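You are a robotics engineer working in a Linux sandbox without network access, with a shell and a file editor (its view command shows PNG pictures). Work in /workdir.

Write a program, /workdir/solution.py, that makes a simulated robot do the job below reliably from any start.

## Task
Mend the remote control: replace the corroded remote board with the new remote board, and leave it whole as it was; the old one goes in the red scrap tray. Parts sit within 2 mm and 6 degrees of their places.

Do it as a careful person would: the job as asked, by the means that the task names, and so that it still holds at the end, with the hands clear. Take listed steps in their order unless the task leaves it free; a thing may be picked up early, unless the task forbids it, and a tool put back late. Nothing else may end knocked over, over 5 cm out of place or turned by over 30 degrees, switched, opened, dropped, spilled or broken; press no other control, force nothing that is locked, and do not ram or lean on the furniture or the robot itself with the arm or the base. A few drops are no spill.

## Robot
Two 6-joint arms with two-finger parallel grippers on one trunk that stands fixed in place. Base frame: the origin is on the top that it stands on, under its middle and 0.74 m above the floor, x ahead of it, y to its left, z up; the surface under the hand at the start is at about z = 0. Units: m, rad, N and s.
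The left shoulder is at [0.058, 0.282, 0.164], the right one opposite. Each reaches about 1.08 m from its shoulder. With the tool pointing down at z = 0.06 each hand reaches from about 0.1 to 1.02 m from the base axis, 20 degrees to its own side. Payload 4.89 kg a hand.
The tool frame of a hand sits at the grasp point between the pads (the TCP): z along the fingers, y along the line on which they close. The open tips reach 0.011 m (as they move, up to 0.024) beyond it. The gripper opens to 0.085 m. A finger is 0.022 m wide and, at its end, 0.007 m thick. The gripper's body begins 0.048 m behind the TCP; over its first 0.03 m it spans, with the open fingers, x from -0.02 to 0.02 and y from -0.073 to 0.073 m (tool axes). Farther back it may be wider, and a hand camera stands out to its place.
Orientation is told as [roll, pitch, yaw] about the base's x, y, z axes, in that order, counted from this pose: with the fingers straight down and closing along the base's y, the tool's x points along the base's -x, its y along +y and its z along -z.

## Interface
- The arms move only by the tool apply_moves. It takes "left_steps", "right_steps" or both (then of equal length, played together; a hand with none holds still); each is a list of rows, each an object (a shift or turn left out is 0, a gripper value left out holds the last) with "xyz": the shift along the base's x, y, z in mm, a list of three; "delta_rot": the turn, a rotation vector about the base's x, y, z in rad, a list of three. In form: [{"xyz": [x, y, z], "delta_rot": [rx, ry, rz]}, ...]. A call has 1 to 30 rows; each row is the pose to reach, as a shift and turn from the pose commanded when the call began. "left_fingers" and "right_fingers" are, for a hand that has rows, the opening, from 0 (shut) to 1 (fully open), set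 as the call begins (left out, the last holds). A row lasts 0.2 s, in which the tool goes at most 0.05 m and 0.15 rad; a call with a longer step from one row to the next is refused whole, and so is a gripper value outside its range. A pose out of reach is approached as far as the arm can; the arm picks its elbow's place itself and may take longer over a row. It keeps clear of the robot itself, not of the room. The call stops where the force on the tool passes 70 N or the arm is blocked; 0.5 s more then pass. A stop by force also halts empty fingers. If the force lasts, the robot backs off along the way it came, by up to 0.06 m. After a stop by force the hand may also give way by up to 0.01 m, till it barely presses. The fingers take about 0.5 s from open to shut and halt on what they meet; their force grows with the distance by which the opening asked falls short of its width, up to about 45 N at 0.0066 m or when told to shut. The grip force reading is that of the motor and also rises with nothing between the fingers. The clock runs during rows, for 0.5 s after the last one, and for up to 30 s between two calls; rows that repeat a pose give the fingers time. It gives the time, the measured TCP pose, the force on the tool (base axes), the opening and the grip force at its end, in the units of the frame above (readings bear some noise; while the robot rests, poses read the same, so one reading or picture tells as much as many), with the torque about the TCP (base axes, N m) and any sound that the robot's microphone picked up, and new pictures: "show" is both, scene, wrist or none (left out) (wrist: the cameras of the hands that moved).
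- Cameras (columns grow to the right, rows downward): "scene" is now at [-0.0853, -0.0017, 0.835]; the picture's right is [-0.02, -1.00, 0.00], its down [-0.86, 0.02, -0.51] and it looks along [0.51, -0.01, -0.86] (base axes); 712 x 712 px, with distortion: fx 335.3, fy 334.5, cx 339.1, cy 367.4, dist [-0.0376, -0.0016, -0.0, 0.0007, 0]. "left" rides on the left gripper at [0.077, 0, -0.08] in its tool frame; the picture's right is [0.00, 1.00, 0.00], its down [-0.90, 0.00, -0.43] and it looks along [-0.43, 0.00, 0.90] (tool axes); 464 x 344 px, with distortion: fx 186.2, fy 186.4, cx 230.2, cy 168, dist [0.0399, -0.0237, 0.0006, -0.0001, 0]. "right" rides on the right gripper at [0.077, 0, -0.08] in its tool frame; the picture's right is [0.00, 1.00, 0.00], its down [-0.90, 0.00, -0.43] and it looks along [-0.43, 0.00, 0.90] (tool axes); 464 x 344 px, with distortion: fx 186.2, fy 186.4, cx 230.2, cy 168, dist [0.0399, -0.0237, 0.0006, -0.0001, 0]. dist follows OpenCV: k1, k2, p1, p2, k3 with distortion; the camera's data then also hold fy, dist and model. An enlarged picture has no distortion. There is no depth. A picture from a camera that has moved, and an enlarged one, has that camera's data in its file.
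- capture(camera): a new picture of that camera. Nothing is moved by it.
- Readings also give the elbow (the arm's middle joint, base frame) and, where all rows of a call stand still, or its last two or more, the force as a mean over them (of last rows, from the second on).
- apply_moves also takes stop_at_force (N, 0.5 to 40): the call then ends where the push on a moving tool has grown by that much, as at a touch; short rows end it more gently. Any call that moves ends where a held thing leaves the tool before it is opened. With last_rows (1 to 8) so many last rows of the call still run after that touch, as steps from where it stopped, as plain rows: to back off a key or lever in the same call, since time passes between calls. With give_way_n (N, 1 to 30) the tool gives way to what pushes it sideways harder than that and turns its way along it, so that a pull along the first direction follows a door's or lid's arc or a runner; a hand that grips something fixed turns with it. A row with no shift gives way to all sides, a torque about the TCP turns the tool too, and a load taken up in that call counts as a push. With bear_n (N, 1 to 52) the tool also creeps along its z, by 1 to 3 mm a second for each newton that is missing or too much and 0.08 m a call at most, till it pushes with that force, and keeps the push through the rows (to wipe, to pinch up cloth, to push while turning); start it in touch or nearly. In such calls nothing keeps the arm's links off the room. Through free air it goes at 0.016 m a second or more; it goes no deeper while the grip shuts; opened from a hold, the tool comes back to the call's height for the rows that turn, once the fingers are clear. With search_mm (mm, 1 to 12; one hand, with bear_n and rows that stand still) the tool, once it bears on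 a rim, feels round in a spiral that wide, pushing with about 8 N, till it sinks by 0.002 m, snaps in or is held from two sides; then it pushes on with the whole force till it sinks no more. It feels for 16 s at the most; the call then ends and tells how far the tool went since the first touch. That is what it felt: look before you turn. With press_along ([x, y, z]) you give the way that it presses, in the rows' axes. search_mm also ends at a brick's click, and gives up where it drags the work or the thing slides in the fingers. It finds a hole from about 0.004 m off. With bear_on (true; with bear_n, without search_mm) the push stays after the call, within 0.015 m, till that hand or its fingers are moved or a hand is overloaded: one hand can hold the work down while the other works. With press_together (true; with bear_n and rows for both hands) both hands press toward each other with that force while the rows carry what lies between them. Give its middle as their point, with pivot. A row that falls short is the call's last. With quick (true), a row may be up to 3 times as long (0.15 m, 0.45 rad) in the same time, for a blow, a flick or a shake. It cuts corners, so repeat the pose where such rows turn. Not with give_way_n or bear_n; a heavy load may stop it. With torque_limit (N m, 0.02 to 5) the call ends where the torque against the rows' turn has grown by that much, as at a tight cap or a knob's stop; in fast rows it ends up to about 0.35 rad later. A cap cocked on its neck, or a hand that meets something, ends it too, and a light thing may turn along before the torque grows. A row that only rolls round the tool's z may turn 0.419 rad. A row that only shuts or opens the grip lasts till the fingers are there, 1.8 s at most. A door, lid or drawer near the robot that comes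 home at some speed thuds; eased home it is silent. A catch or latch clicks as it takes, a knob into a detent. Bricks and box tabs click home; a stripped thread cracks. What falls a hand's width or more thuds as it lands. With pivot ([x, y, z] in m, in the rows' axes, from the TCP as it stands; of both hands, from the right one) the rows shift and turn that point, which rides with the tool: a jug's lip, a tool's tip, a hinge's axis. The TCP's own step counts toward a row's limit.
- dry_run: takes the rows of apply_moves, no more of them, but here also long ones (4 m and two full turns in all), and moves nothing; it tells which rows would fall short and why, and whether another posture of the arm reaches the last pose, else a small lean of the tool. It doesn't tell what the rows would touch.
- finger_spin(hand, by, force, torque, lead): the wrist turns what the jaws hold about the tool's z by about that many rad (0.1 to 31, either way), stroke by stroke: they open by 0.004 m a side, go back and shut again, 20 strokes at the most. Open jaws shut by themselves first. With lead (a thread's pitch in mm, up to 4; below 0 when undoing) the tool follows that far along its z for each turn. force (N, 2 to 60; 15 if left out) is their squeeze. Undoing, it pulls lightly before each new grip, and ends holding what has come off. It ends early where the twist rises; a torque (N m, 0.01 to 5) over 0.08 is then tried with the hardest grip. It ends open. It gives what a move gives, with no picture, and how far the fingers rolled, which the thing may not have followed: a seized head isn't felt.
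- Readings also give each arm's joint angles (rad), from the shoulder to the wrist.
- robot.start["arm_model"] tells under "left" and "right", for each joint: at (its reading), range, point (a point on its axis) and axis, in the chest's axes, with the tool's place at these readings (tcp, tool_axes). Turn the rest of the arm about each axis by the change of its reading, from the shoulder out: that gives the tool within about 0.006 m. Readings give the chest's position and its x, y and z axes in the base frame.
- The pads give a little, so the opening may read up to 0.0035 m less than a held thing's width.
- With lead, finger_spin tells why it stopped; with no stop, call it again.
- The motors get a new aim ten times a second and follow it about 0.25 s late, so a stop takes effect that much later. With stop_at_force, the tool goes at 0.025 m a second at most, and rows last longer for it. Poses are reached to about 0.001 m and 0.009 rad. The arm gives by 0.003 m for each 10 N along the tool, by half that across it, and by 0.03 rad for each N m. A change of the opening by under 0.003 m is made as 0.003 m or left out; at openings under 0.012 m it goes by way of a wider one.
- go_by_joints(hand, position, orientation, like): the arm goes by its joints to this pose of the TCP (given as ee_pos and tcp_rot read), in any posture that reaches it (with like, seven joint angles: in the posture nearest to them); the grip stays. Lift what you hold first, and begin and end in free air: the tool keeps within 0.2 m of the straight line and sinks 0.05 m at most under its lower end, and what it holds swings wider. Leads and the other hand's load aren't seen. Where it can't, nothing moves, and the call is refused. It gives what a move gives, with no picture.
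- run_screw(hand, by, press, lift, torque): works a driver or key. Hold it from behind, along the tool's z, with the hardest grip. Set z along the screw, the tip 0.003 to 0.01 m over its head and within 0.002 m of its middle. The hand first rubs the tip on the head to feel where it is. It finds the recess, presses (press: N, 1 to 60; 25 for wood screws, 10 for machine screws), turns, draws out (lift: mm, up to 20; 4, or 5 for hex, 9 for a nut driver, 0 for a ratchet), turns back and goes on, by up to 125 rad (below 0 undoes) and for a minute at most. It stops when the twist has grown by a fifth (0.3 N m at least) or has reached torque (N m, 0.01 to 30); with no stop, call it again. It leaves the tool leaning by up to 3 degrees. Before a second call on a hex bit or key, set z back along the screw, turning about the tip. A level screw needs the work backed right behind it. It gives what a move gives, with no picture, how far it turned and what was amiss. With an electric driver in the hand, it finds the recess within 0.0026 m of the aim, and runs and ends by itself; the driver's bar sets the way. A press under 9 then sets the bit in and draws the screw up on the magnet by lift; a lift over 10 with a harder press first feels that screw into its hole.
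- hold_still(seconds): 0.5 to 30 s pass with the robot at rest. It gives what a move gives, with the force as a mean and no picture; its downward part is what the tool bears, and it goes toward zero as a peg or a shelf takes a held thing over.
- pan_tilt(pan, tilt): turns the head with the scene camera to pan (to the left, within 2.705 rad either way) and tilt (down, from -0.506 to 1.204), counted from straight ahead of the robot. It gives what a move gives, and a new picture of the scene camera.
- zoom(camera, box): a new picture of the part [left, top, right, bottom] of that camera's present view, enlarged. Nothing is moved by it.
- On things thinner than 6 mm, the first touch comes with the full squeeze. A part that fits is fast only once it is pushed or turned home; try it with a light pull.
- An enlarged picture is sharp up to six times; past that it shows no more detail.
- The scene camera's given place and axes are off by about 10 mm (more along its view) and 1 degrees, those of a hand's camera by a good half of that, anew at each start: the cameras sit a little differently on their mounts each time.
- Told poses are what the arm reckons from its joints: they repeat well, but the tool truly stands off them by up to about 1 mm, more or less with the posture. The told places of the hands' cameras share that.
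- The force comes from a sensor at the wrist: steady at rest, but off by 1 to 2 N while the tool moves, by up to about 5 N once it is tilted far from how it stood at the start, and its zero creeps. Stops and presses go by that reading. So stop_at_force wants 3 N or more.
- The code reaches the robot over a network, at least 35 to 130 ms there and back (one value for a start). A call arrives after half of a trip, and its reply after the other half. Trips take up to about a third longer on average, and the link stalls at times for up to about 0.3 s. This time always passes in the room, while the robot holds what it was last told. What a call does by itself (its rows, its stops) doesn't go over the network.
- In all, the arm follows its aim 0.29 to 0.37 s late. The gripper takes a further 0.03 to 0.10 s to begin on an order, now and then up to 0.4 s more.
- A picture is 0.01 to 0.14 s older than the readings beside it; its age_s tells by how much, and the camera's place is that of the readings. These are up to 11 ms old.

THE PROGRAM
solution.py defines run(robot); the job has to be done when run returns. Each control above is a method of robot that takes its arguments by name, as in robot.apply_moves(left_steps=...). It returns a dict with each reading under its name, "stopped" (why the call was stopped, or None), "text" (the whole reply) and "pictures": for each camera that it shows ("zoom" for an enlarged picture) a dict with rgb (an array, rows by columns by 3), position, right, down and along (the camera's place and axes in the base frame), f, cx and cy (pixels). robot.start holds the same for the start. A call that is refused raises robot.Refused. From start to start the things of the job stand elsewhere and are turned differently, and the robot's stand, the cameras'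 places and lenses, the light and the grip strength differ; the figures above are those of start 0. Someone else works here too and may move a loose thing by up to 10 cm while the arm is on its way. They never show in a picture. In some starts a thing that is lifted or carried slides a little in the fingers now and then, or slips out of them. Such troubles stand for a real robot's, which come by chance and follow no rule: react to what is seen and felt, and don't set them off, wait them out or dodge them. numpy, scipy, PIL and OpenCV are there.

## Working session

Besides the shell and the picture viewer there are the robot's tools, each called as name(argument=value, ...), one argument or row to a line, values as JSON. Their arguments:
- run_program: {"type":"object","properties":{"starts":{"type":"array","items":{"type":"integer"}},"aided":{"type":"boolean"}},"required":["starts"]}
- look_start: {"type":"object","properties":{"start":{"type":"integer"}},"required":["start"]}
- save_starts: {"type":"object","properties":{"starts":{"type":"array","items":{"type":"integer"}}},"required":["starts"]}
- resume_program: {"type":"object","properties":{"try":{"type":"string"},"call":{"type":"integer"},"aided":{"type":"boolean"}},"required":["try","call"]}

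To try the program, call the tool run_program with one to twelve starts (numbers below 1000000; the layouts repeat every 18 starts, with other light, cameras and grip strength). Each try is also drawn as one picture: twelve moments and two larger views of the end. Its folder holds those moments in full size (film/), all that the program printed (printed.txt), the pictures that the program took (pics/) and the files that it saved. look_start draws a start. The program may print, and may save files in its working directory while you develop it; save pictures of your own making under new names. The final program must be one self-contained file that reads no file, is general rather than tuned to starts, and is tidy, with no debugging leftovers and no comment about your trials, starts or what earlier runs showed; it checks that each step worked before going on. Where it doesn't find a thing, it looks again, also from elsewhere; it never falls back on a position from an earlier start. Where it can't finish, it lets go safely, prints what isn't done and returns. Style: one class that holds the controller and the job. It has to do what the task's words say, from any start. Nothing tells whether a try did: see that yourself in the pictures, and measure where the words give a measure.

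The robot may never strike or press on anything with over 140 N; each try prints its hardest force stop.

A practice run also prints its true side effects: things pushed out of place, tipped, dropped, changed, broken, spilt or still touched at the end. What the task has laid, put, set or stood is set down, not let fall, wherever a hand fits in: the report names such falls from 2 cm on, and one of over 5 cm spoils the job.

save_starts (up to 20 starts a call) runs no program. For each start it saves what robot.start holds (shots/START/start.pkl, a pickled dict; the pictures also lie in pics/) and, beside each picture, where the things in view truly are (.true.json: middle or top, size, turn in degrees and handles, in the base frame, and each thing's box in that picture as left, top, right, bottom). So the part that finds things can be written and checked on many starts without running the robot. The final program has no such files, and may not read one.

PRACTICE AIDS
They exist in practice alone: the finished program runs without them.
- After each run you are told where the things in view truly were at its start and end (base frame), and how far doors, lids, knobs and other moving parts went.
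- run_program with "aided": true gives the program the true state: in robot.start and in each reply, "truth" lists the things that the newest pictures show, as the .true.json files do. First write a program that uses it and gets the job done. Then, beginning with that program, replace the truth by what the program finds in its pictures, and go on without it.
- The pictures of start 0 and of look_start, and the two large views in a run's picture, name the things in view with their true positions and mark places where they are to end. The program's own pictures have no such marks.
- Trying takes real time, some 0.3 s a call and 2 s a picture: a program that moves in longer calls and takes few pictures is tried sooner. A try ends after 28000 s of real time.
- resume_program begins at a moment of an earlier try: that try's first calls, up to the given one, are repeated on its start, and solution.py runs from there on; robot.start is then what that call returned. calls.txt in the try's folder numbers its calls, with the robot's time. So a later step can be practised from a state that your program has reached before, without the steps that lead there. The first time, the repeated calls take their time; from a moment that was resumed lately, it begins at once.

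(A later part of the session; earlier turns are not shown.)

```bash
cd /workdir; wc -l dev/main.py; sed -n 1,420p dev/main.py
```

```text
1178 dev/main.py
"""Mend the remote control: change its corroded board for the new one.

One hand holds the remote by its battery end while the other pulls the face plate off. That other
hand then moves the keypad aside, puts the old board in the scrap tray, fits the new board, the
keypad and the face plate, and presses the plate till it snaps. Things are found by fitting models
of their edges to the pictures; the working hand's camera is calibrated first.

Poses are 4 x 4 matrices in the base frame. A thing's origin is the middle of its underside, its x
runs along its length and its z points up. The remote's origin lies midway between its two pins,
and its x points to the battery end.
"""
from collections import namedtuple
from types import SimpleNamespace

import cv2
import numpy as np
from numpy.linalg import inv, norm
from scipy.optimize import least_squares
from scipy.spatial.transform import Rotation

MM = 0.001
FULL_OPENING = 0.0853
FINGERS_DOWN = np.diag([-1.0, 1.0, -1.0, 1.0])
WORK_ZONE = (0.08, 0.62, -0.45, 0.48)
JOB_BOARD_THICKNESS = 7 * MM
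CARRY_HEIGHT = 41 * MM
LOOK_HEIGHT = 52 * MM

SIZE = {name: np.array(size) * MM for name, size in {
    "job board": (600, 240, 0), "scrap tray": (170, 85, 18), "rest": (100, 20, 8),
    "remote": (185, 50, 30), "body": (185, 50, 27), "face plate": (143, 50, 11.9),
    "keypad": (130, 38, 2), "old board": (130, 38, 1.6), "new board": (130, 38, 1.6)}.items()}
BODY_MIDDLE = 20 * MM
BATTERY_END = 92 * MM
TRAY_FLOOR = 4 * MM
# Height of each part's underside over the body's, when the part is in its place.
SEAT = {"face plate": 13 * MM, "keypad": 20 * MM, "old board": 18.4 * MM, "new board": 18.4 * MM}
# How a part is gripped: the width between the faces that are held, the height of the fingertips over
# its underside and the most that will do, the opening asked for, and the place along it. An upright
# grip is for a part that leans: the hand does not lean with it, but reaches down to the floor.
Grip = namedtuple("Grip", "width tips highest squeeze along upright", defaults=[False])
GRIP = {name: Grip(*np.array(values) * MM) for name, values in {
    "face plate": (50, 3.5, 10, 40, 0), "keypad": (38, -3, -2, 19, 7.25),
    "old board": (38, -4, 1.5, 34, 0), "new board": (38, -4, 1.5, 34, 0)}.items()}
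# The soft keypad is held by its sheet or, where the fingertips cannot get under that, by its outer keys.
BY_KEYS = Grip(*np.array((31.4, 2.5, 7, 16, 7.25)) * MM)
KEY_PITCH, KEYS_HEIGHT = 14.5 * MM, 10 * MM
FINGER_ROOM = 8 * MM

# Weights of red, green and blue whose sum rises from the inside of an edge to its outside.
CUES = {"pale": (-1, 0, 0), "black": (-0.9, 0, 1.3), "hole": (0.6, 0.4, 0),
        "old board": (-0.15, -1, 0.45), "new board": (0, -1, 0.75),
        "pad on green": (-0.8, 1, 0), "pad on brown": (1, 0, -0.8), "red": (-1, 1, 0),
        "green": (1, -1, 0), "blue": (1, 0, -1), "yellow": (-0.5, -0.5, 1)}
# How far a fit may stray from its guess: along and about the thing's x, y and z.
STANDING = np.array([0.02, 0.02, 0.0002, 0.0005, 0.0005, 0.1])
LOOSE = np.array([0.02, 0.02, 0.01, 0.03, 0.03, 0.1])
LEANING = np.array([0.02, 0.02, 0.01, 0.3, 0.15, 0.1])
SAME_HEADING = np.array([0.005, 0.005, 0.0002, 0.0005, 0.0005, 0.002])


class RemoteMender:
    """The controller and the job. InterruptedError ends one attempt, RuntimeError the job."""

    def __init__(self, robot):
        self.robot = robot
        self.reply = robot.start
        self.aims = {hand: self.tool(hand) for hand in ("left", "right")}
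        self.sounds = []
        self.shapes = self.build_shapes()
        self.places = {}
        self.floor = JOB_BOARD_THICKNESS
        self.hand, self.helper = "left", "right"
        self.mount, self.calibrated = np.eye(4), False
        self.held, self.grip, self.in_hand = None, None, None
        self.misses = 0

    # ------------------------------------------------------------------ the job

    def mend(self):
        steps = [
            ("find the remote and the new board", self.survey),
            ("calibrate the hand's camera", self.calibrate),
            ("find the scrap tray and the rests", self.map_surroundings),
            ("take the face plate off", lambda: self.set_aside("face plate")),
            ("take the keypad out", self.take_keypad_out),
            ("put the old board in the scrap tray", self.scrap_old_board),
            ("fit the new board", lambda: self.fit_part("new board")),
            ("fit the keypad", lambda: self.fit_part("keypad")),
            ("snap the face plate on", self.close_up)]
        for index, (what, step) in enumerate(steps):
            try:
                self.persist(what, step)
            except (RuntimeError, self.robot.Refused) as error:
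                print(f"Stopped: {error}.")
                print("Not done:", "; ".join(what for what, _ in steps[index:]))
                break
        else:
            print("The remote is mended, and the old board is in the scrap tray.")
        self.withdraw()

    def persist(self, what, step):
        for attempt in range(20):
            try:
                if self.held and attempt % 5 == 4:
                    self.put_down()
                return step()
            except InterruptedError as upset:
                print(f"Trying again to {what}: {upset}.")
        raise RuntimeError(f"could not {what}")

    def survey(self):
        """Find the work, and give it to the hand on the face plate's side."""
        self.park(self.helper)
        self.search_from_above("remote")
        if self.places["remote"][1, 0] > 0:
            self.hand, self.helper = "right", "left"
        self.search_from_above("new board")
        self.park(self.helper)

    def map_surroundings(self):
        view = self.search_from_above("job board")
        found = self.find(self.shapes["rest"], self.places["job board"], view,
                          SIZE["job board"][:2] / 2, [0], STANDING, 1.5 * MM, 8)
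        rests = [self.places["new board"]]
        for place, quality in found:
            if quality > 0.7 and all(norm((place - other)[:2, 3]) > 0.06 for other in rests):
                rests.append(place)
        for index, place in enumerate(rests):
            self.places[f"rest {index}"] = self.on_floor(place)
            if index:
                self.locate(f"rest {index}")
        self.search_from_above("scrap tray")

    def set_aside(self, name):
        if "remote" in self.places:
            self.pull_face_plate()
        self.take(name)
        spot = self.free_spot(name)
        if self.over_body():
            self.pass_battery_end(spot)
        self.set_down(spot)
        self.locate(name)
        if self.distance_to("body", self.footprint(name)).min() < 0:
            raise InterruptedError(f"the {name} still lies on the remote")

    def pull_face_plate(self):
        """The plate is snapped to a loose body, so the other hand holds the battery end down."""
        self.grasp("remote")
        remote = self.places["body"] = self.places["remote"]
        grip = self.aims[self.hand]
        lean = remote @ self.pose((BATTERY_END, 0, 14 * MM), (0, 0.4, 0))
        hold = self.tool_at(lean @ self.pose(turn=(0, 0, np.pi)), SIZE["body"][1])
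        above = hold @ self.pose((0, 0, -0.09))
        try:
            self.move(self.helper, above, **self.fingers(self.helper, 0.066))
            self.move(self.helper, hold @ self.pose((0, 0, -0.025)))
            self.approach(self.helper, hold)
            if abs(self.set_fingers(self.helper, 0) - SIZE["body"][1]) > 4 * MM:
                raise InterruptedError("the battery end is not between the fingers")
            self.sounds.clear()
            for lift in np.arange(6, 25, 6) * MM:
                self.command(self.hand, self.raised(grip, lift), 0.008)
                if "pop" in self.sounds or self.lift_since(grip) > 15 * MM:
                    del self.places["remote"]
                    for name in ("face plate", "keypad", "old board"):
                        self.places[name] = self.raised(remote, SEAT[name])
                    self.rise()
                    break
        finally:
            if "remote" in self.places:
                self.command(self.hand, grip, 0.01)
                self.let_go()
            self.set_fingers(self.helper, 0.066)
            self.command(self.helper, above, 0.1)
            self.park(self.helper)
        if "remote" in self.places:
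            raise InterruptedError("the face plate did not come off")
        self.centre_camera()

    def take_keypad_out(self):
        """Its keys are a poor hold, so it is first laid across the board, where its sheet stands free."""
        if self.held is None:
            self.grasp("keypad")
            if self.grip.width == BY_KEYS.width and self.over_body():
                self.check_load()
                turned = self.places["body"] @ self.pose((0, 0, SEAT["keypad"]), (0, 0, self.side() * np.pi / 2))
                across = turned @ self.pose((12 * MM, 0, 0))
                self.move(self.hand, self.tool_for(self.raised(across, 9 * MM)), 0.09)
                self.lower(across)
        self.set_aside("keypad")

    def scrap_old_board(self):
        if self.held is None and self.in_tray():
            return
        self.take("old board")
        self.sight("scrap tray", 0)
        # Close to its shoulder, the arm gets down only if the hand leans a little away from it.
        self.set_down(self.first_in_reach([
            self.places["scrap tray"] @ self.pose((x * MM, 0, TRAY_FLOOR), (0, 0.05 * np.sign(x), 0))
            for x in (0, 5, -5, 10, -10)]))
        if not self.in_tray():
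            raise InterruptedError("the old board does not lie inside the tray")

    def in_tray(self):
        self.locate("scrap tray")
        self.locate("old board")
        outline = self.footprint("old board")
        return (self.distance_to("scrap tray", outline).max() < -2 * MM
                and outline[:, 2].max() < self.floor + TRAY_FLOOR + 5 * MM)

    def fit_part(self, name):
        self.lay_in(name, 3 * MM if name == "keypad" else 1.3 * MM)
        view = self.locate(name)
        if not self.refine("body", view, STANDING):
            self.locate("body")
        seat = self.raised(self.places["body"], SEAT[name])
        part = self.places[name] if name == "keypad" else self.facing(self.places[name], seat)
        error = self.apply(part, self.corners(name)) - self.apply(seat, self.corners(name))
        if norm(error[:, :2], axis=1).max() > 1.6 * MM or error[:, 2].max() > 2.2 * MM:
            raise InterruptedError(f"the {name} does not sit in its place")

    def lay_in(self, name, slack):
        """Lower a part on to its seat in the body; it may come to rest so much above it."""
        if self.held is None:
            self.track("body", self.look_at("body"))
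        self.take(name)
        self.pass_battery_end(self.held_pose())
        self.sight("body", 23 * MM)
        # The face plate goes down a little clear of the battery cover, and the keys guide it home.
        seat = self.places["body"] @ self.pose((-MM if name == "face plate" else 0, 0, SEAT[name]))
        self.carry(self.raised(seat, 17 * MM))
        self.check_hold(self.look().shows_hold)
        if name == "keypad":
            # The fingertips under the squashed sheet come down on the board first.
            seat = self.raised(seat, max(0, -self.tips_on(self.in_hand)[2]))
        for gap in (8.5 * MM, 4.5 * MM):
            self.approach(self.hand, self.tool_for(self.raised(seat, gap)))
        self.feel(self.tool_for(self.raised(seat, -2.5 * MM)))
        if self.held_pose()[2, 3] - seat[2, 3] > slack:
            raise InterruptedError(f"the {name} stopped short of its seat")
        self.let_go()

    def pass_battery_end(self, outside):
        """To or from a place beyond the tall battery end, the load goes over it lengthwise."""
        body = self.places["body"]
        if self.apply(inv(body), outside[:3, 3])[0] > BATTERY_END:
            tool = self.tool_for(body @ self.pose((SIZE["body"][0] - BODY_MIDDLE, 0, CARRY_HEIGHT)))
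            if self.in_reach(tool):
                self.travel(tool)

    def sight(self, name, past):
        """Measure a thing afresh with the load over it, so far past it that its end shows."""
        self.check_hold()
        for _ in range(2):
            self.carry(self.places[name] @ self.pose((past, 0, CARRY_HEIGHT)))
            if self.refine(name, self.look(), SAME_HEADING):
                return
            self.locate(name)

    def close_up(self):
        """Lay the face plate on, then press on its margins till it snaps and lies at its old height."""
        if "remote" not in self.places:
            self.lay_in("face plate", 3.2 * MM)
            self.places["remote"] = self.places["body"]
        home = self.floor + SEAT["face plate"] + SIZE["face plate"][2]
        for force in (32, 45):
            self.locate("remote")
            self.touch_face_plate(self.places["remote"])
            self.stay(self.hand, 15, bear_n=force)
            self.move(self.hand, self.raised(self.tool(self.hand), 9 * MM), 0.03)
            if self.touch_face_plate(self.places["remote"]) < home + 0.8 * MM:
                return
        self.grasp("remote")
        self.places["body"] = self.places.pop("remote")
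        raise InterruptedError("the face plate did not snap home")

    def withdraw(self):
        """Set down whatever is still held, and take both hands clear."""
        try:
            if self.held:
                self.put_down()
            self.park(self.hand)
            self.park(self.helper)
        except (InterruptedError, RuntimeError, self.robot.Refused) as error:
            print(f"The hands could not be withdrawn: {error}.")

    # ------------------------------------------------------------------ handling parts

    def take(self, name):
        """End with the part in the hand at carrying height, and with its pose in the hand known."""
        if self.held is None:
            self.grasp(name)
        self.rise()
        self.check_load()

    def over_body(self):
        return self.distance_to("body", self.held_pose()[None, :3, 3])[0] < 0

    def check_load(self):
        """Look at what has been lifted: the body must not hang from it."""
        view, name = self.look(), self.held
        if self.over_body():
            hanging, standing = (self.fit(self.shapes["body"], place, view, STANDING)[1] for place in (
                self.held_pose() @ self.pose((0, 0, -SEAT[name])), self.places["body"]))
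            if hanging > max(0.8, standing + 0.1):
                self.put_down()
                raise InterruptedError(f"the body came up with the {name}")

    def check_hold(self, seen=True):
        """A load that is held by its end, or askew, is set down so that it can be taken anew."""
        name = self.held
        if not seen or abs(self.in_hand[0, 3]) > 25 * MM or norm(self.in_hand[2, :2]) > 0.15:
            self.set_down(self.free_spot(name))
            raise InterruptedError(f"the {name} needed a better grip")

    def grasp(self, name):
        """Take a part by its sides; of the remote, that part is the face plate."""
        part = "face plate" if name == "remote" else name
        self.locate(name)
        if name in ("old board", "new board"):
            self.make_room(name)
        grip = self.choose_grip(name)
        seated = name == "remote" or self.distance_to("body", self.footprint(name)).max() < 0
        self.misses += 1
        if grip is None or (self.misses % 4 == 0 and not seated):
            self.push_clear(name)
            raise InterruptedError(f"the {name} had to be pushed clear first")
        self.grip = grip
        over = self.lying(name, grip.upright) @ self.pose((grip.along, 0, SIZE[part][2] + 6 * MM))
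        self.travel(self.tool_at(self.raised(over, 11 * MM), grip.width), opening=grip.width + FINGER_ROOM)
        self.approach(self.hand, self.tool_at(over, grip.width))
        if not grip.upright and not self.refine(name, self.look(), LOOSE):
            raise InterruptedError(f"the {name} is no longer where it was")
        place = self.lying(name, grip.upright)
        tips = self.tip_height(name, place, grip)
        goal = self.tool_at(place @ self.pose((grip.along, 0, tips)), grip.width)
        if grip.tips < 0 and tips > -2 * MM:
            self.approach(self.hand, self.raised(goal, 2 * MM))
            self.feel(self.raised(goal, -3 * MM))
        else:
            self.approach(self.hand, goal)
        self.in_hand = inv(self.tool(self.hand)) @ place
        if part == "keypad" and self.set_fingers(self.hand, 0.77 * grip.width) < 0.9 * grip.width:
            # Squashed hard, its holes would clamp the pins, so it is eased off them first.
            self.command(self.hand, self.raised(goal, 9 * MM), 0.02)
        widest = 0.8 * grip.width if part == "keypad" else SIZE[part][1] + 2.5 * MM
        if self.set_fingers(self.hand, grip.squeeze) > widest or not self.gripping():
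            self.let_go()
            raise InterruptedError(f"the fingers did not close on the {part}")
        self.held, self.misses = part, 0

    def lying(self, name, upright=False):
        """The pose of the part to be gripped. Seen about flat on a known surface, it lies exactly so."""
        place = self.level(self.places[name])
        if name == "remote":
            return self.raised(place, SEAT["face plate"])
        if upright:
            return self.on_floor(self.places[name] @ self.pose((0, 0, SIZE[name][2] / 2)))
        if self.places[name][2, 2] < np.cos(0.05):
            return self.places[name]
        under = self.relief(self.footprint(name), name)
        for level, doubt in ((self.floor + SEAT[name], 2.2 * MM), (under.max(), 2.2 * MM), (under.min(), np.inf)):
            if -doubt < place[2, 3] - level < 1.2 * MM:
                return self.raised(place, level - place[2, 3])
        return place

    def choose_grip(self, name):
        """A grip for which the fingers have room, if there is one. After two misses, the next best."""
        usual = GRIP.get(name, GRIP["face plate"])
        span = np.abs(self.level(self.places[name])[:3, 1] @ self.places[name][:3, :3]) @ SIZE[name]
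        upright = usual._replace(width=span, squeeze=span - 4 * MM, upright=True)
        for way in (usual, BY_KEYS if name == "keypad" else upright):
            place = self.lying(name, way.upright)
            grips = self.roomy_grips(name, place, way)
            if grips and (place[2, 2] > 0.999 or self.in_reach(self.tool_at(place, way.width))):
                return grips[self.misses // 2 % len(grips)]
        return None

    def roomy_grips(self, name, place, way):
        """The grips of one kind that the fingers have room for, from the part's middle outward."""
        spots = way.along + KEY_PITCH * np.array([0, -1, 1, -2, 2, -3, 3, -4, 4])
        grips = [way._replace(along=along) for along in spots if abs(along) < 60 * MM]
        return [grip for grip in grips if self.tip_height(name, place, grip) < grip.highest]

    def tip_height(self, name, place, grip):
        """How high over a part's underside the fingertips have to stay, for what lies under them."""
        if name == "remote":
            return grip.tips
        points = self.apply(place, [
            (grip.along + x * MM, side * (grip.width / 2 + y * MM), z * MM) for x in (-12, -6, 0, 6, 12)
            for y, z in ((-2, 0), (1, 0), (4, 0), (8, 0), (12, 0), (15, 9)) for side in (-1, 1)])
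        return max(grip.tips, (self.relief(points, name) - points[:, 2]).max() + 0.3 * MM)

    def make_room(self, name):
        """If a board lies flat, close beside the body or the tray, spread the fingers to edge these away."""
        place, grip = self.lying(name), GRIP[name]
        swept = self.apply(place, self.grid(0.03, grip.width + 5 * FINGER_ROOM))
        loose = [other for other in ("body", "scrap tray") if self.distance_to(other, swept).min() < 0]
        flat = max(place[2, 3], self.relief(swept, name, *loose).max()) < self.floor + MM
        if flat and self.tip_height(name, place, grip) > grip.highest:
            tool = self.tool_at(self.raised(place, SIZE[name][2] + MM), 0)
            self.travel(self.raised(tool, 16 * MM), opening=0)
            self.approach(self.hand, tool)
            for room in (3 * FINGER_ROOM, FINGER_ROOM):
                self.set_fingers(self.hand, grip.width + room)
            for moved in (*loose, name):
                self.locate(moved)

    def push_clear(self, name):
        """With shut fingers, push a part off what it leans on, or out to where there is room beside it."""
        pushes = sorted((self.plan_push(name, edge) for edge in range(4)), key=lambda push: push[0])
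        pushes = [push for push in pushes if push[0] < 2] or pushes[:1]
        _, start, far = pushes[self.misses // 3 % len(pushes)]
        tool, ahead = self.tool_at(self.facing(start, self.heading()), 0), start[:3, 1]
        self.travel(self.raised(tool, 16 * MM), opening=0)
        # The fingertips glide just over a floor, which they feel for, or over what stands on it.
        if self.feel(self.raised(tool, 0.8 * MM if start[2, 3] > self.floor + 3 * MM else -3 * MM)):
            self.move(self.hand, self.raised(self.aims[self.hand], 0.8 * MM))
        begun = self.aims[self.hand]
```

```bash
cd /workdir; sed -n 420,800p dev/main.py
```

```text
        begun = self.aims[self.hand]
        self.command(self.hand, self.pose((far + 4 * MM) * ahead) @ begun, 0.02, stop_at_force=10)
        self.places[name] = self.pose((self.aims[self.hand] - begun)[:3, 3]) @ self.places[name]
        self.command(self.hand, self.pose(-3 * MM * ahead) @ self.aims[self.hand], 0.02)
        self.rise()

    def plan_push(self, name, edge):
        """The best free push against one of a part's edges: its cost, its start and its length along y."""
        place = self.lying(name)
        length, width, height = SIZE[name]
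        turned = place @ self.pose(turn=(0, 0, edge * np.pi / 2))
        touched = turned @ self.pose((0, -(width, length)[edge % 2] / 2, height))
        start = self.level(touched) @ self.pose((0, -11 * MM, 0))
        tips = self.apply(start, self.grid(26 * MM, 18 * MM))
        # Only the fingers' ends are straight; higher up, their backs would jam the part down.
        start[2, 3] = tips[:, 2] = max(self.relief(tips, name).max(), touched[2, 3] - 6 * MM)
        moving = np.vstack([tips, self.apply(place, self.grid(length, width - 6 * MM))])
        overlaps, options = [], []
        for far in np.arange(0, 0.121, 0.01):
            shift = far * start[:3, 1]
            overlaps.append(np.sum(self.relief(moving + shift, name) > moving[:, 2] + 3 * MM))
            if overlaps[-1] > overlaps[0] + 1:
                break
            end = self.on_floor(self.pose(shift) @ place)
            grips = self.roomy_grips(name, end, BY_KEYS if name == "keypad" else GRIP[name])
            options.append((far + 1 / (1 + len(grips)) ** 2 if grips and far else 1 - far, far, end))
        cost, far, end = min(options, key=lambda option: option[0])
        useless = far == 0 or start[2, 3] > touched[2, 3] - MM
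        reached = self.in_reach(self.tool_at(self.facing(end, self.heading()), width))
        return cost + 4 * useless + 2 * (not reached), start, far

    def set_down(self, place):
        self.carry(self.raised(place, 24 * MM))
        self.lower(place)

    def lower(self, place):
        self.look()
        self.approach(self.hand, self.tool_for(self.raised(place, 6 * MM)))
        self.feel(self.tool_for(self.raised(place, -3 * MM)))
        self.let_go()

    def put_down(self):
        """Lower the load on to whatever lies under it, and leave it there."""
        self.feel(self.raised(self.tool(self.hand), -0.08), speed=0.012)
        self.let_go()

    def let_go(self):
        if self.held:
            self.places[self.held], self.held = self.held_pose(), None
        self.set_fingers(self.hand, self.grip.width + FINGER_ROOM)
        self.rise()

    def gripping(self):
        if self.reply[f"{self.hand}_grip_force"] < 3:
            self.stay(self.hand)
        return self.reply[f"{self.hand}_grip_force"] >= 3

    def tips_on(self, hold):
        """Where the fingertips are, in the frame of a part that is held so."""
        return self.apply(inv(hold), (0, 0, self.tip_reach(self.opening(self.hand))))

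    def check_grip(self):
        if not self.gripping():
            name, self.held = self.held, None
            self.places[name] = self.on_floor(self.held_pose())
            raise InterruptedError(f"the {name} slipped out of the fingers")

    def free_spot(self, name):
        """A place for the held part. The best rest is spared for the keypad, which needs one most."""
        spared = None if name == "keypad" else self.ranked_spots("keypad", None)[0][1]
        return self.first_in_reach([place for place, _ in self.ranked_spots(name, spared)[:40]])

    def ranked_spots(self, name, spared):
        """Places for a part, each with its rest if it has one; roomy ones near the remote come first."""
        board, body = self.places["job board"], self.places["body"]
        height = 0 if name == "face plate" else SIZE["rest"][2]
        spots = [(self.places[key] @ self.pose((x * MM, 0, height)), key) for key in self.places
                 if self.kind(key) == "rest" and key != spared for x in (0, -8, 8, -14, 14, -20)]
        spots += [(board @ self.pose((x, y, 0)), None)
                  for x in np.arange(-0.22, 0.221, 0.02) for y in np.arange(-0.09, 0.091, 0.015)]
        outline = self.grid(*SIZE[name][:2])
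        needed = np.vstack([outline, self.grid(0.06, SIZE[name][1] + 0.03)])

        def cost(spot):
            place, rest = spot
            room = min(self.distance_to(other, self.apply(place, needed)).min() - 12 * MM * (other == spared)
                       for other in set(self.places) - {"job board", name, rest})
            margin = -self.distance_to("job board", self.apply(place, outline)).max()
            tight = max(0, 12 * MM - room) + max(0, 6 * MM - margin)
            shift = norm((place - self.places[rest])[:2, 3]) if rest else 0.14
            return 100 * tight + 5 * shift + norm((place - body)[:2, 3])

        return sorted(spots, key=cost)

    def first_in_reach(self, places):
        """The first of some places to which the arm can bring the held part."""
        reached = (place for place in places if self.in_reach(self.tool_for(self.raised(place, -3 * MM))))
        return next(reached, places[0])

    def in_reach(self, tool):
        shift, turn = self.way(self.aims[self.hand], tool)
        rows = [{"xyz": (shift / MM).tolist(), "delta_rot": turn.tolist()}]
        return "fall short" not in self.robot.dry_run(**{f"{self.hand}_steps": rows})["text"]

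    def touch_face_plate(self, remote, doubt=9 * MM):
        """Rest the fingertips on the plate's margins, and tell their height."""
        opening = SIZE["keypad"][1]
        top = self.tool_at(self.raised(remote, SEAT["face plate"] + SIZE["face plate"][2]), opening)
        self.travel(self.raised(top, doubt + 7 * MM), opening=opening)
        self.approach(self.hand, self.raised(top, doubt))
        if not self.feel(self.raised(top, -doubt - 6 * MM)):
            raise InterruptedError("the fingers did not meet the face plate")
        return self.tool(self.hand)[2, 3] - self.tip_reach(self.opening(self.hand))

    # ------------------------------------------------------------------ moving

    def side(self):
        return 1 if self.hand == "left" else -1

    def tool(self, hand):
        turn = Rotation.from_euler("xyz", self.reply[f"{hand}_tcp_rot"]).as_rotvec()
        return self.pose(self.reply[f"{hand}_ee_pos"], turn) @ FINGERS_DOWN

    def opening(self, hand):
        return self.reply[f"{hand}_gripper_width"]

    def held_pose(self):
        return self.tool(self.hand) @ self.in_hand

    def lift_since(self, start):
        return self.tool(self.hand)[2, 3] - start[2, 3]

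    @staticmethod
    def tip_reach(opening):
        """How far the fingertips stand out past the TCP; they swing on links as they close."""
        return np.sqrt(0.057 ** 2 - (opening / 2 - 0.006) ** 2) - 0.033

    def tool_at(self, place, opening):
        """The tool pose that has the fingertips at a place, closing along its y."""
        return place @ self.pose((0, 0, self.tip_reach(opening))) @ FINGERS_DOWN

    def tool_for(self, place):
        """The tool pose that brings the held part to a place."""
        return place @ inv(self.in_hand)

    def command(self, hand, goal, speed, settle=1, **options):
        """Send a hand straight to a pose; tells why it stopped, if it did.

        Rows count from the pose last commanded, which no reading tells, so it is kept track of here.
        """
        start = self.aims[hand]
        shift, turn = self.way(start, goal)
        count = int(max(norm(shift), 0.3 * norm(turn)) / (0.2 * speed)) + 1
        done = np.r_[np.arange(count + 1) / count, np.ones(settle)]
        for first in range(0, len(done) - 1, 30):
            options[f"{hand}_steps"] = [
                {"xyz": (shift * part / MM).tolist(), "delta_rot": (turn * part).tolist()}
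                for part in done[first + 1:first + 31] - done[first]]
            self.reply = self.robot.apply_moves(**options)
            self.sounds += [word.strip(",.;") for line in self.reply["text"].splitlines()
                            if line.startswith("heard") for word in line.split()[1:]]
            if self.reply["stopped"]:
                break
        stop, tool = self.reply["stopped"] or "", self.tool(hand)
        error = self.vector(inv(goal) @ tool)
        if "row's line" in stop and norm(shift) > MM:
            part = (tool - start)[:3, 3] @ shift / (shift @ shift)
            self.aims[hand] = self.pose(start[:3, 3] + part * shift, part * turn)
            self.aims[hand][:3, :3] = self.aims[hand][:3, :3] @ start[:3, :3]
        elif stop or norm(error[:3]) > 1.5 * MM:
            self.aims[hand] = tool
        else:
            self.aims[hand] = self.nudged(goal, error * (0.3 if norm(shift) > 0.02 else 0))
        return stop

    def met_on_way(self, hand, goal, speed, **options):
        """Move, watching over the load; if something in its way stopped the hand, tells how."""
        for _ in range(4):
            stop = self.command(hand, goal, speed, **options)
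            if self.held and hand == self.hand:
                self.check_grip()
            if "left the tool" not in stop:
                break
        return stop

    def move(self, hand, goal, speed=0.18, **options):
        stop = self.met_on_way(hand, goal, speed, **options)
        if "passed its limit" in stop:
            raise RuntimeError("the hand ran hard into something")
        if stop:
            raise InterruptedError("the hand was stopped on its way")

    def stay(self, hand, rows=1, **options):
        self.command(hand, self.aims[hand], 1, rows - 1, **options)

    @staticmethod
    def fingers(hand, opening):
        return {f"{hand}_fingers": min(opening / FULL_OPENING, 1)}

    def set_fingers(self, hand, opening):
        for _ in range(3):
            self.stay(hand, 4, **self.fingers(hand, opening))
            if not self.reply["stopped"]:
                break
        return self.opening(hand)

    def feel(self, goal, speed=0.004):
        """Creep toward a pose; tells whether something was touched on the way."""
        return bool(self.met_on_way(self.hand, goal, speed, stop_at_force=4))

    def approach(self, hand, goal):
        """Go slowly to a pose close to things, then ease out what the joints' dead band leaves."""
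        unloaded = np.array(self.reply[f"{hand}_force"])
        self.move(hand, goal, 0.015, stop_at_force=7)
        for _ in range(4):
            if norm(self.reply[f"{hand}_force"] - unloaded) > 4:
                raise InterruptedError("the hand met something on its way")
            error = (self.tool(hand) - goal)[:3, 3]
            if np.abs(error).max() < 0.45 * MM:
                return
            self.aims[hand] = self.pose(0.5 * error * min(1, 3 * MM / norm(error))) @ self.aims[hand]
            self.move(hand, goal)
        if norm(error) > 3 * MM:
            raise InterruptedError("the hand cannot reach there")

    def lowest_point(self, tool):
        points = [self.apply(tool, (0, 0, self.tip_reach(0)))]
        if self.held:
            points += list(self.apply(tool @ self.in_hand, self.corners(self.held)))
        return min(point[2] for point in points)

    def clear(self, tool):
        """The tool pose, raised if need be till the fingers and their load pass over everything."""
        height = self.floor + (CARRY_HEIGHT if self.held else LOOK_HEIGHT) - 3 * MM
        return self.raised(tool, max(0, height - self.lowest_point(tool)))

    def rise(self):
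        for _ in range(3):
            aim = self.aims[self.hand]
            if self.clear(aim)[2, 3] - self.tool(self.hand)[2, 3] < 2 * MM:
                break
            self.met_on_way(self.hand, self.clear(aim), 0.04)

    def travel(self, goal, opening=FULL_OPENING):
        """Go to a pose over the top of everything; with a load slowly, the more so if it hangs low."""
        self.rise()
        above = self.clear(goal)
        if self.held:
            self.move(self.hand, above, 0.04 if self.tips_on(self.in_hand)[2] > self.grip.tips + 3 * MM else 0.1)
        else:
            self.move(self.hand, above, **self.fingers(self.hand, opening))
        if above[2, 3] > goal[2, 3] + MM:
            self.move(self.hand, goal, 0.025, stop_at_force=7)

    def carry(self, place):
        self.travel(self.tool_for(place))

    def park(self, hand):
        """Take a hand up and out to its own side, clear of the work and of the head's view."""
        goal = self.pose((0.5, 0.42 if hand == "left" else -0.45, 0.34)) @ FINGERS_DOWN
        aim = self.aims[hand]
        if aim[2, 3] < 0.32:
            self.move(hand, self.raised(aim, min(0.34 - aim[2, 3], 0.15)))
        self.move(hand, goal)

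    # ------------------------------------------------------------------ looking

    def calibrate(self):
        """Work out how the camera sits on the hand from views of the new board, then feel the height."""
        self.mount, self.calibrated = np.eye(4), False
        self.locate("new board")
        board, sights = self.level(self.places["new board"]), []
        for x, y, z, turn in ((30, 0, 45, 0), (20, 45, 65, 0.5), (-5, 35, 45, 1.5), (30, -50, 50, 0)):
            place = board @ self.pose(np.array([x, y * self.side(), z]) * MM, (0, 0, turn * self.side()))
            self.travel(self.tool_at(place, FULL_OPENING))
            view = self.look()
            if not self.track("new board", view):
                raise InterruptedError("the new board is no longer where it was")
            sights.append((view, self.match(self.shapes["new board"], self.places["new board"], view, 2)))

        def mount(x):
            along_tool = inv(view.told)[:3, :3] @ view.tool[:3, :3]
            return self.pose(along_tool @ (x[0], x[1], 0), x[2:5])

        def misfit(x):
            return np.concatenate([
                self.misfit(found, self.nudged(board, x[5:]), seen, seen.told @ mount(x))
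                for seen, found in sights])

        best = least_squares(misfit, np.zeros(11), loss="soft_l1", f_scale=0.3, x_scale=0.001)
        if np.percentile(np.abs(best.fun), 80) > 0.6:
            raise InterruptedError("the views of the new board disagree")
        self.mount, self.calibrated = mount(best.x), True
        self.places["new board"] = self.nudged(board, best.x[5:])
        self.measure_height()

    def measure_height(self):
        self.locate("remote", LOOSE)
        seen = self.places["remote"][2, 3]
        top = self.touch_face_plate(self.level(self.places["remote"]), doubt=26 * MM)
        self.rise()
        self.floor = top - SEAT["face plate"] - SIZE["face plate"][2]
        view = self.look()
        view.pose = self.raised(view.pose, self.floor - seen)
        self.mount = inv(view.told) @ view.pose
        for name in ("remote", "new board"):
            self.places[name] = self.raised(self.places[name], self.floor - seen)
        if not self.refine("remote", view, LOOSE):
            raise InterruptedError("the remote is no longer where it was")

    def centre_camera(self):
        """The held face plate lies midway between the fingers, which tells the camera's sideways error."""
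        view = self.look()
        if view.shows_hold:
            error = view.tool[:3, 1] * self.in_hand[1, 3]
            self.mount = inv(view.told) @ self.pose(-error) @ view.pose
            self.in_hand[1, 3] = 0

    def look(self):
        """A picture from the working hand; a held part's pose in the hand is measured anew in it."""
        self.stay(self.hand, show="wrist")
        view = self.view_of(self.reply["pictures"][self.hand], self.mount)
        view.tool, opening = self.tool(self.hand), self.opening(self.hand)
        half, tip = opening / 2, self.tip_reach(opening)
        for side in (np.array([1, 1, 1]), np.array([1, -1, 1])):
            view.boxes += [(view.tool, side * low, side * high) for low, high in (
                ((-0.012, half - 0.001, tip - 0.04), (0.012, half + 0.009, tip + 0.001)),
                ((-0.014, half, tip - 0.06), (0.014, half + 0.027, tip - 0.024)),
                ((-0.02, 0.7 * half, -0.075), (0.02, 0.073, tip - 0.04)))]
        view.boxes.append((view.tool, (-0.038, -0.04, -0.075), (0.02, 0.04, -0.048)))
        if self.held:
            view.shows_hold = self.measure_hold(view)
            corner = SIZE[self.held] * (0.5, 0.5, 1) + (MM, MM, 0)
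            view.boxes.append((self.held_pose(), corner * (-1, -1, 0), corner))
        return view

    def measure_hold(self, view):
        """Measure the held part's pose in the hand; tells whether its edges stood out well enough."""
        self.check_grip()
        shape, guess = self.shapes[self.held], self.held_pose()
        shapes, found = [shape], []
        if self.held == "keypad":
            # It is squashed evenly, and the fingers have either its sheet or its outer keys.
            shapes = [SimpleNamespace(**{**vars(shape), "points": shape.points * (1, squash, 1)})
                      for squash in self.opening(self.hand) / np.array([GRIP["keypad"].width, BY_KEYS.width])]
        for shape in shapes:
            hits = self.find(shape, guess, view, (0.025, 0.002), [0], LOOSE)
            found += hits + self.find_leaning(shape, hits, view, (0.025, 0.002), [0])
        for place, quality in sorted(found, key=lambda hit: 10 * norm((hit[0] - guess)[:3, 3]) - hit[1]):
            hold = inv(view.tool) @ place
            _, aside, up = self.tips_on(hold)
            between_fingers = abs(aside) < 4 * MM and up < max(shape.points[..., 2].max(), 4 * MM)
            if quality > 0.55 and between_fingers and abs(hold[1, 2]) < 0.2:
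                self.in_hand = hold
                return True
        return False

    def locate(self, name, freedom=None):
        """Find a thing with the hand's camera; if it has gone, search for it first. Gives the view."""
        for attempt in range(5):
            view = self.look_at(name, attempt)
            if self.track(name, view, freedom):
                return view
            if not self.search(name, view, self.places[name]) and attempt:
                self.search_from_above(name)
        raise RuntimeError(f"cannot find the {name}")

    def look_at(self, name, attempt=0):
        """A picture from over a thing's place, or from beside it with a load; each attempt from higher up."""
        place = self.raised(self.on_floor(self.places[name]), 0.02 * (attempt + (not self.calibrated)))
        if self.held:
            beside = (SIZE[self.kind(name)][1] / 2 + 0.042) * (-1) ** attempt
            self.carry(place @ self.pose((0, beside, CARRY_HEIGHT)))
        else:
            self.travel(self.tool_at(place @ self.pose((0.02, 0, LOOK_HEIGHT)), FULL_OPENING))
        return self.look()

    def heading(self):
        return self.pose(turn=(0, 0, -self.side() * 1.2))

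    def search_from_above(self, name):
```

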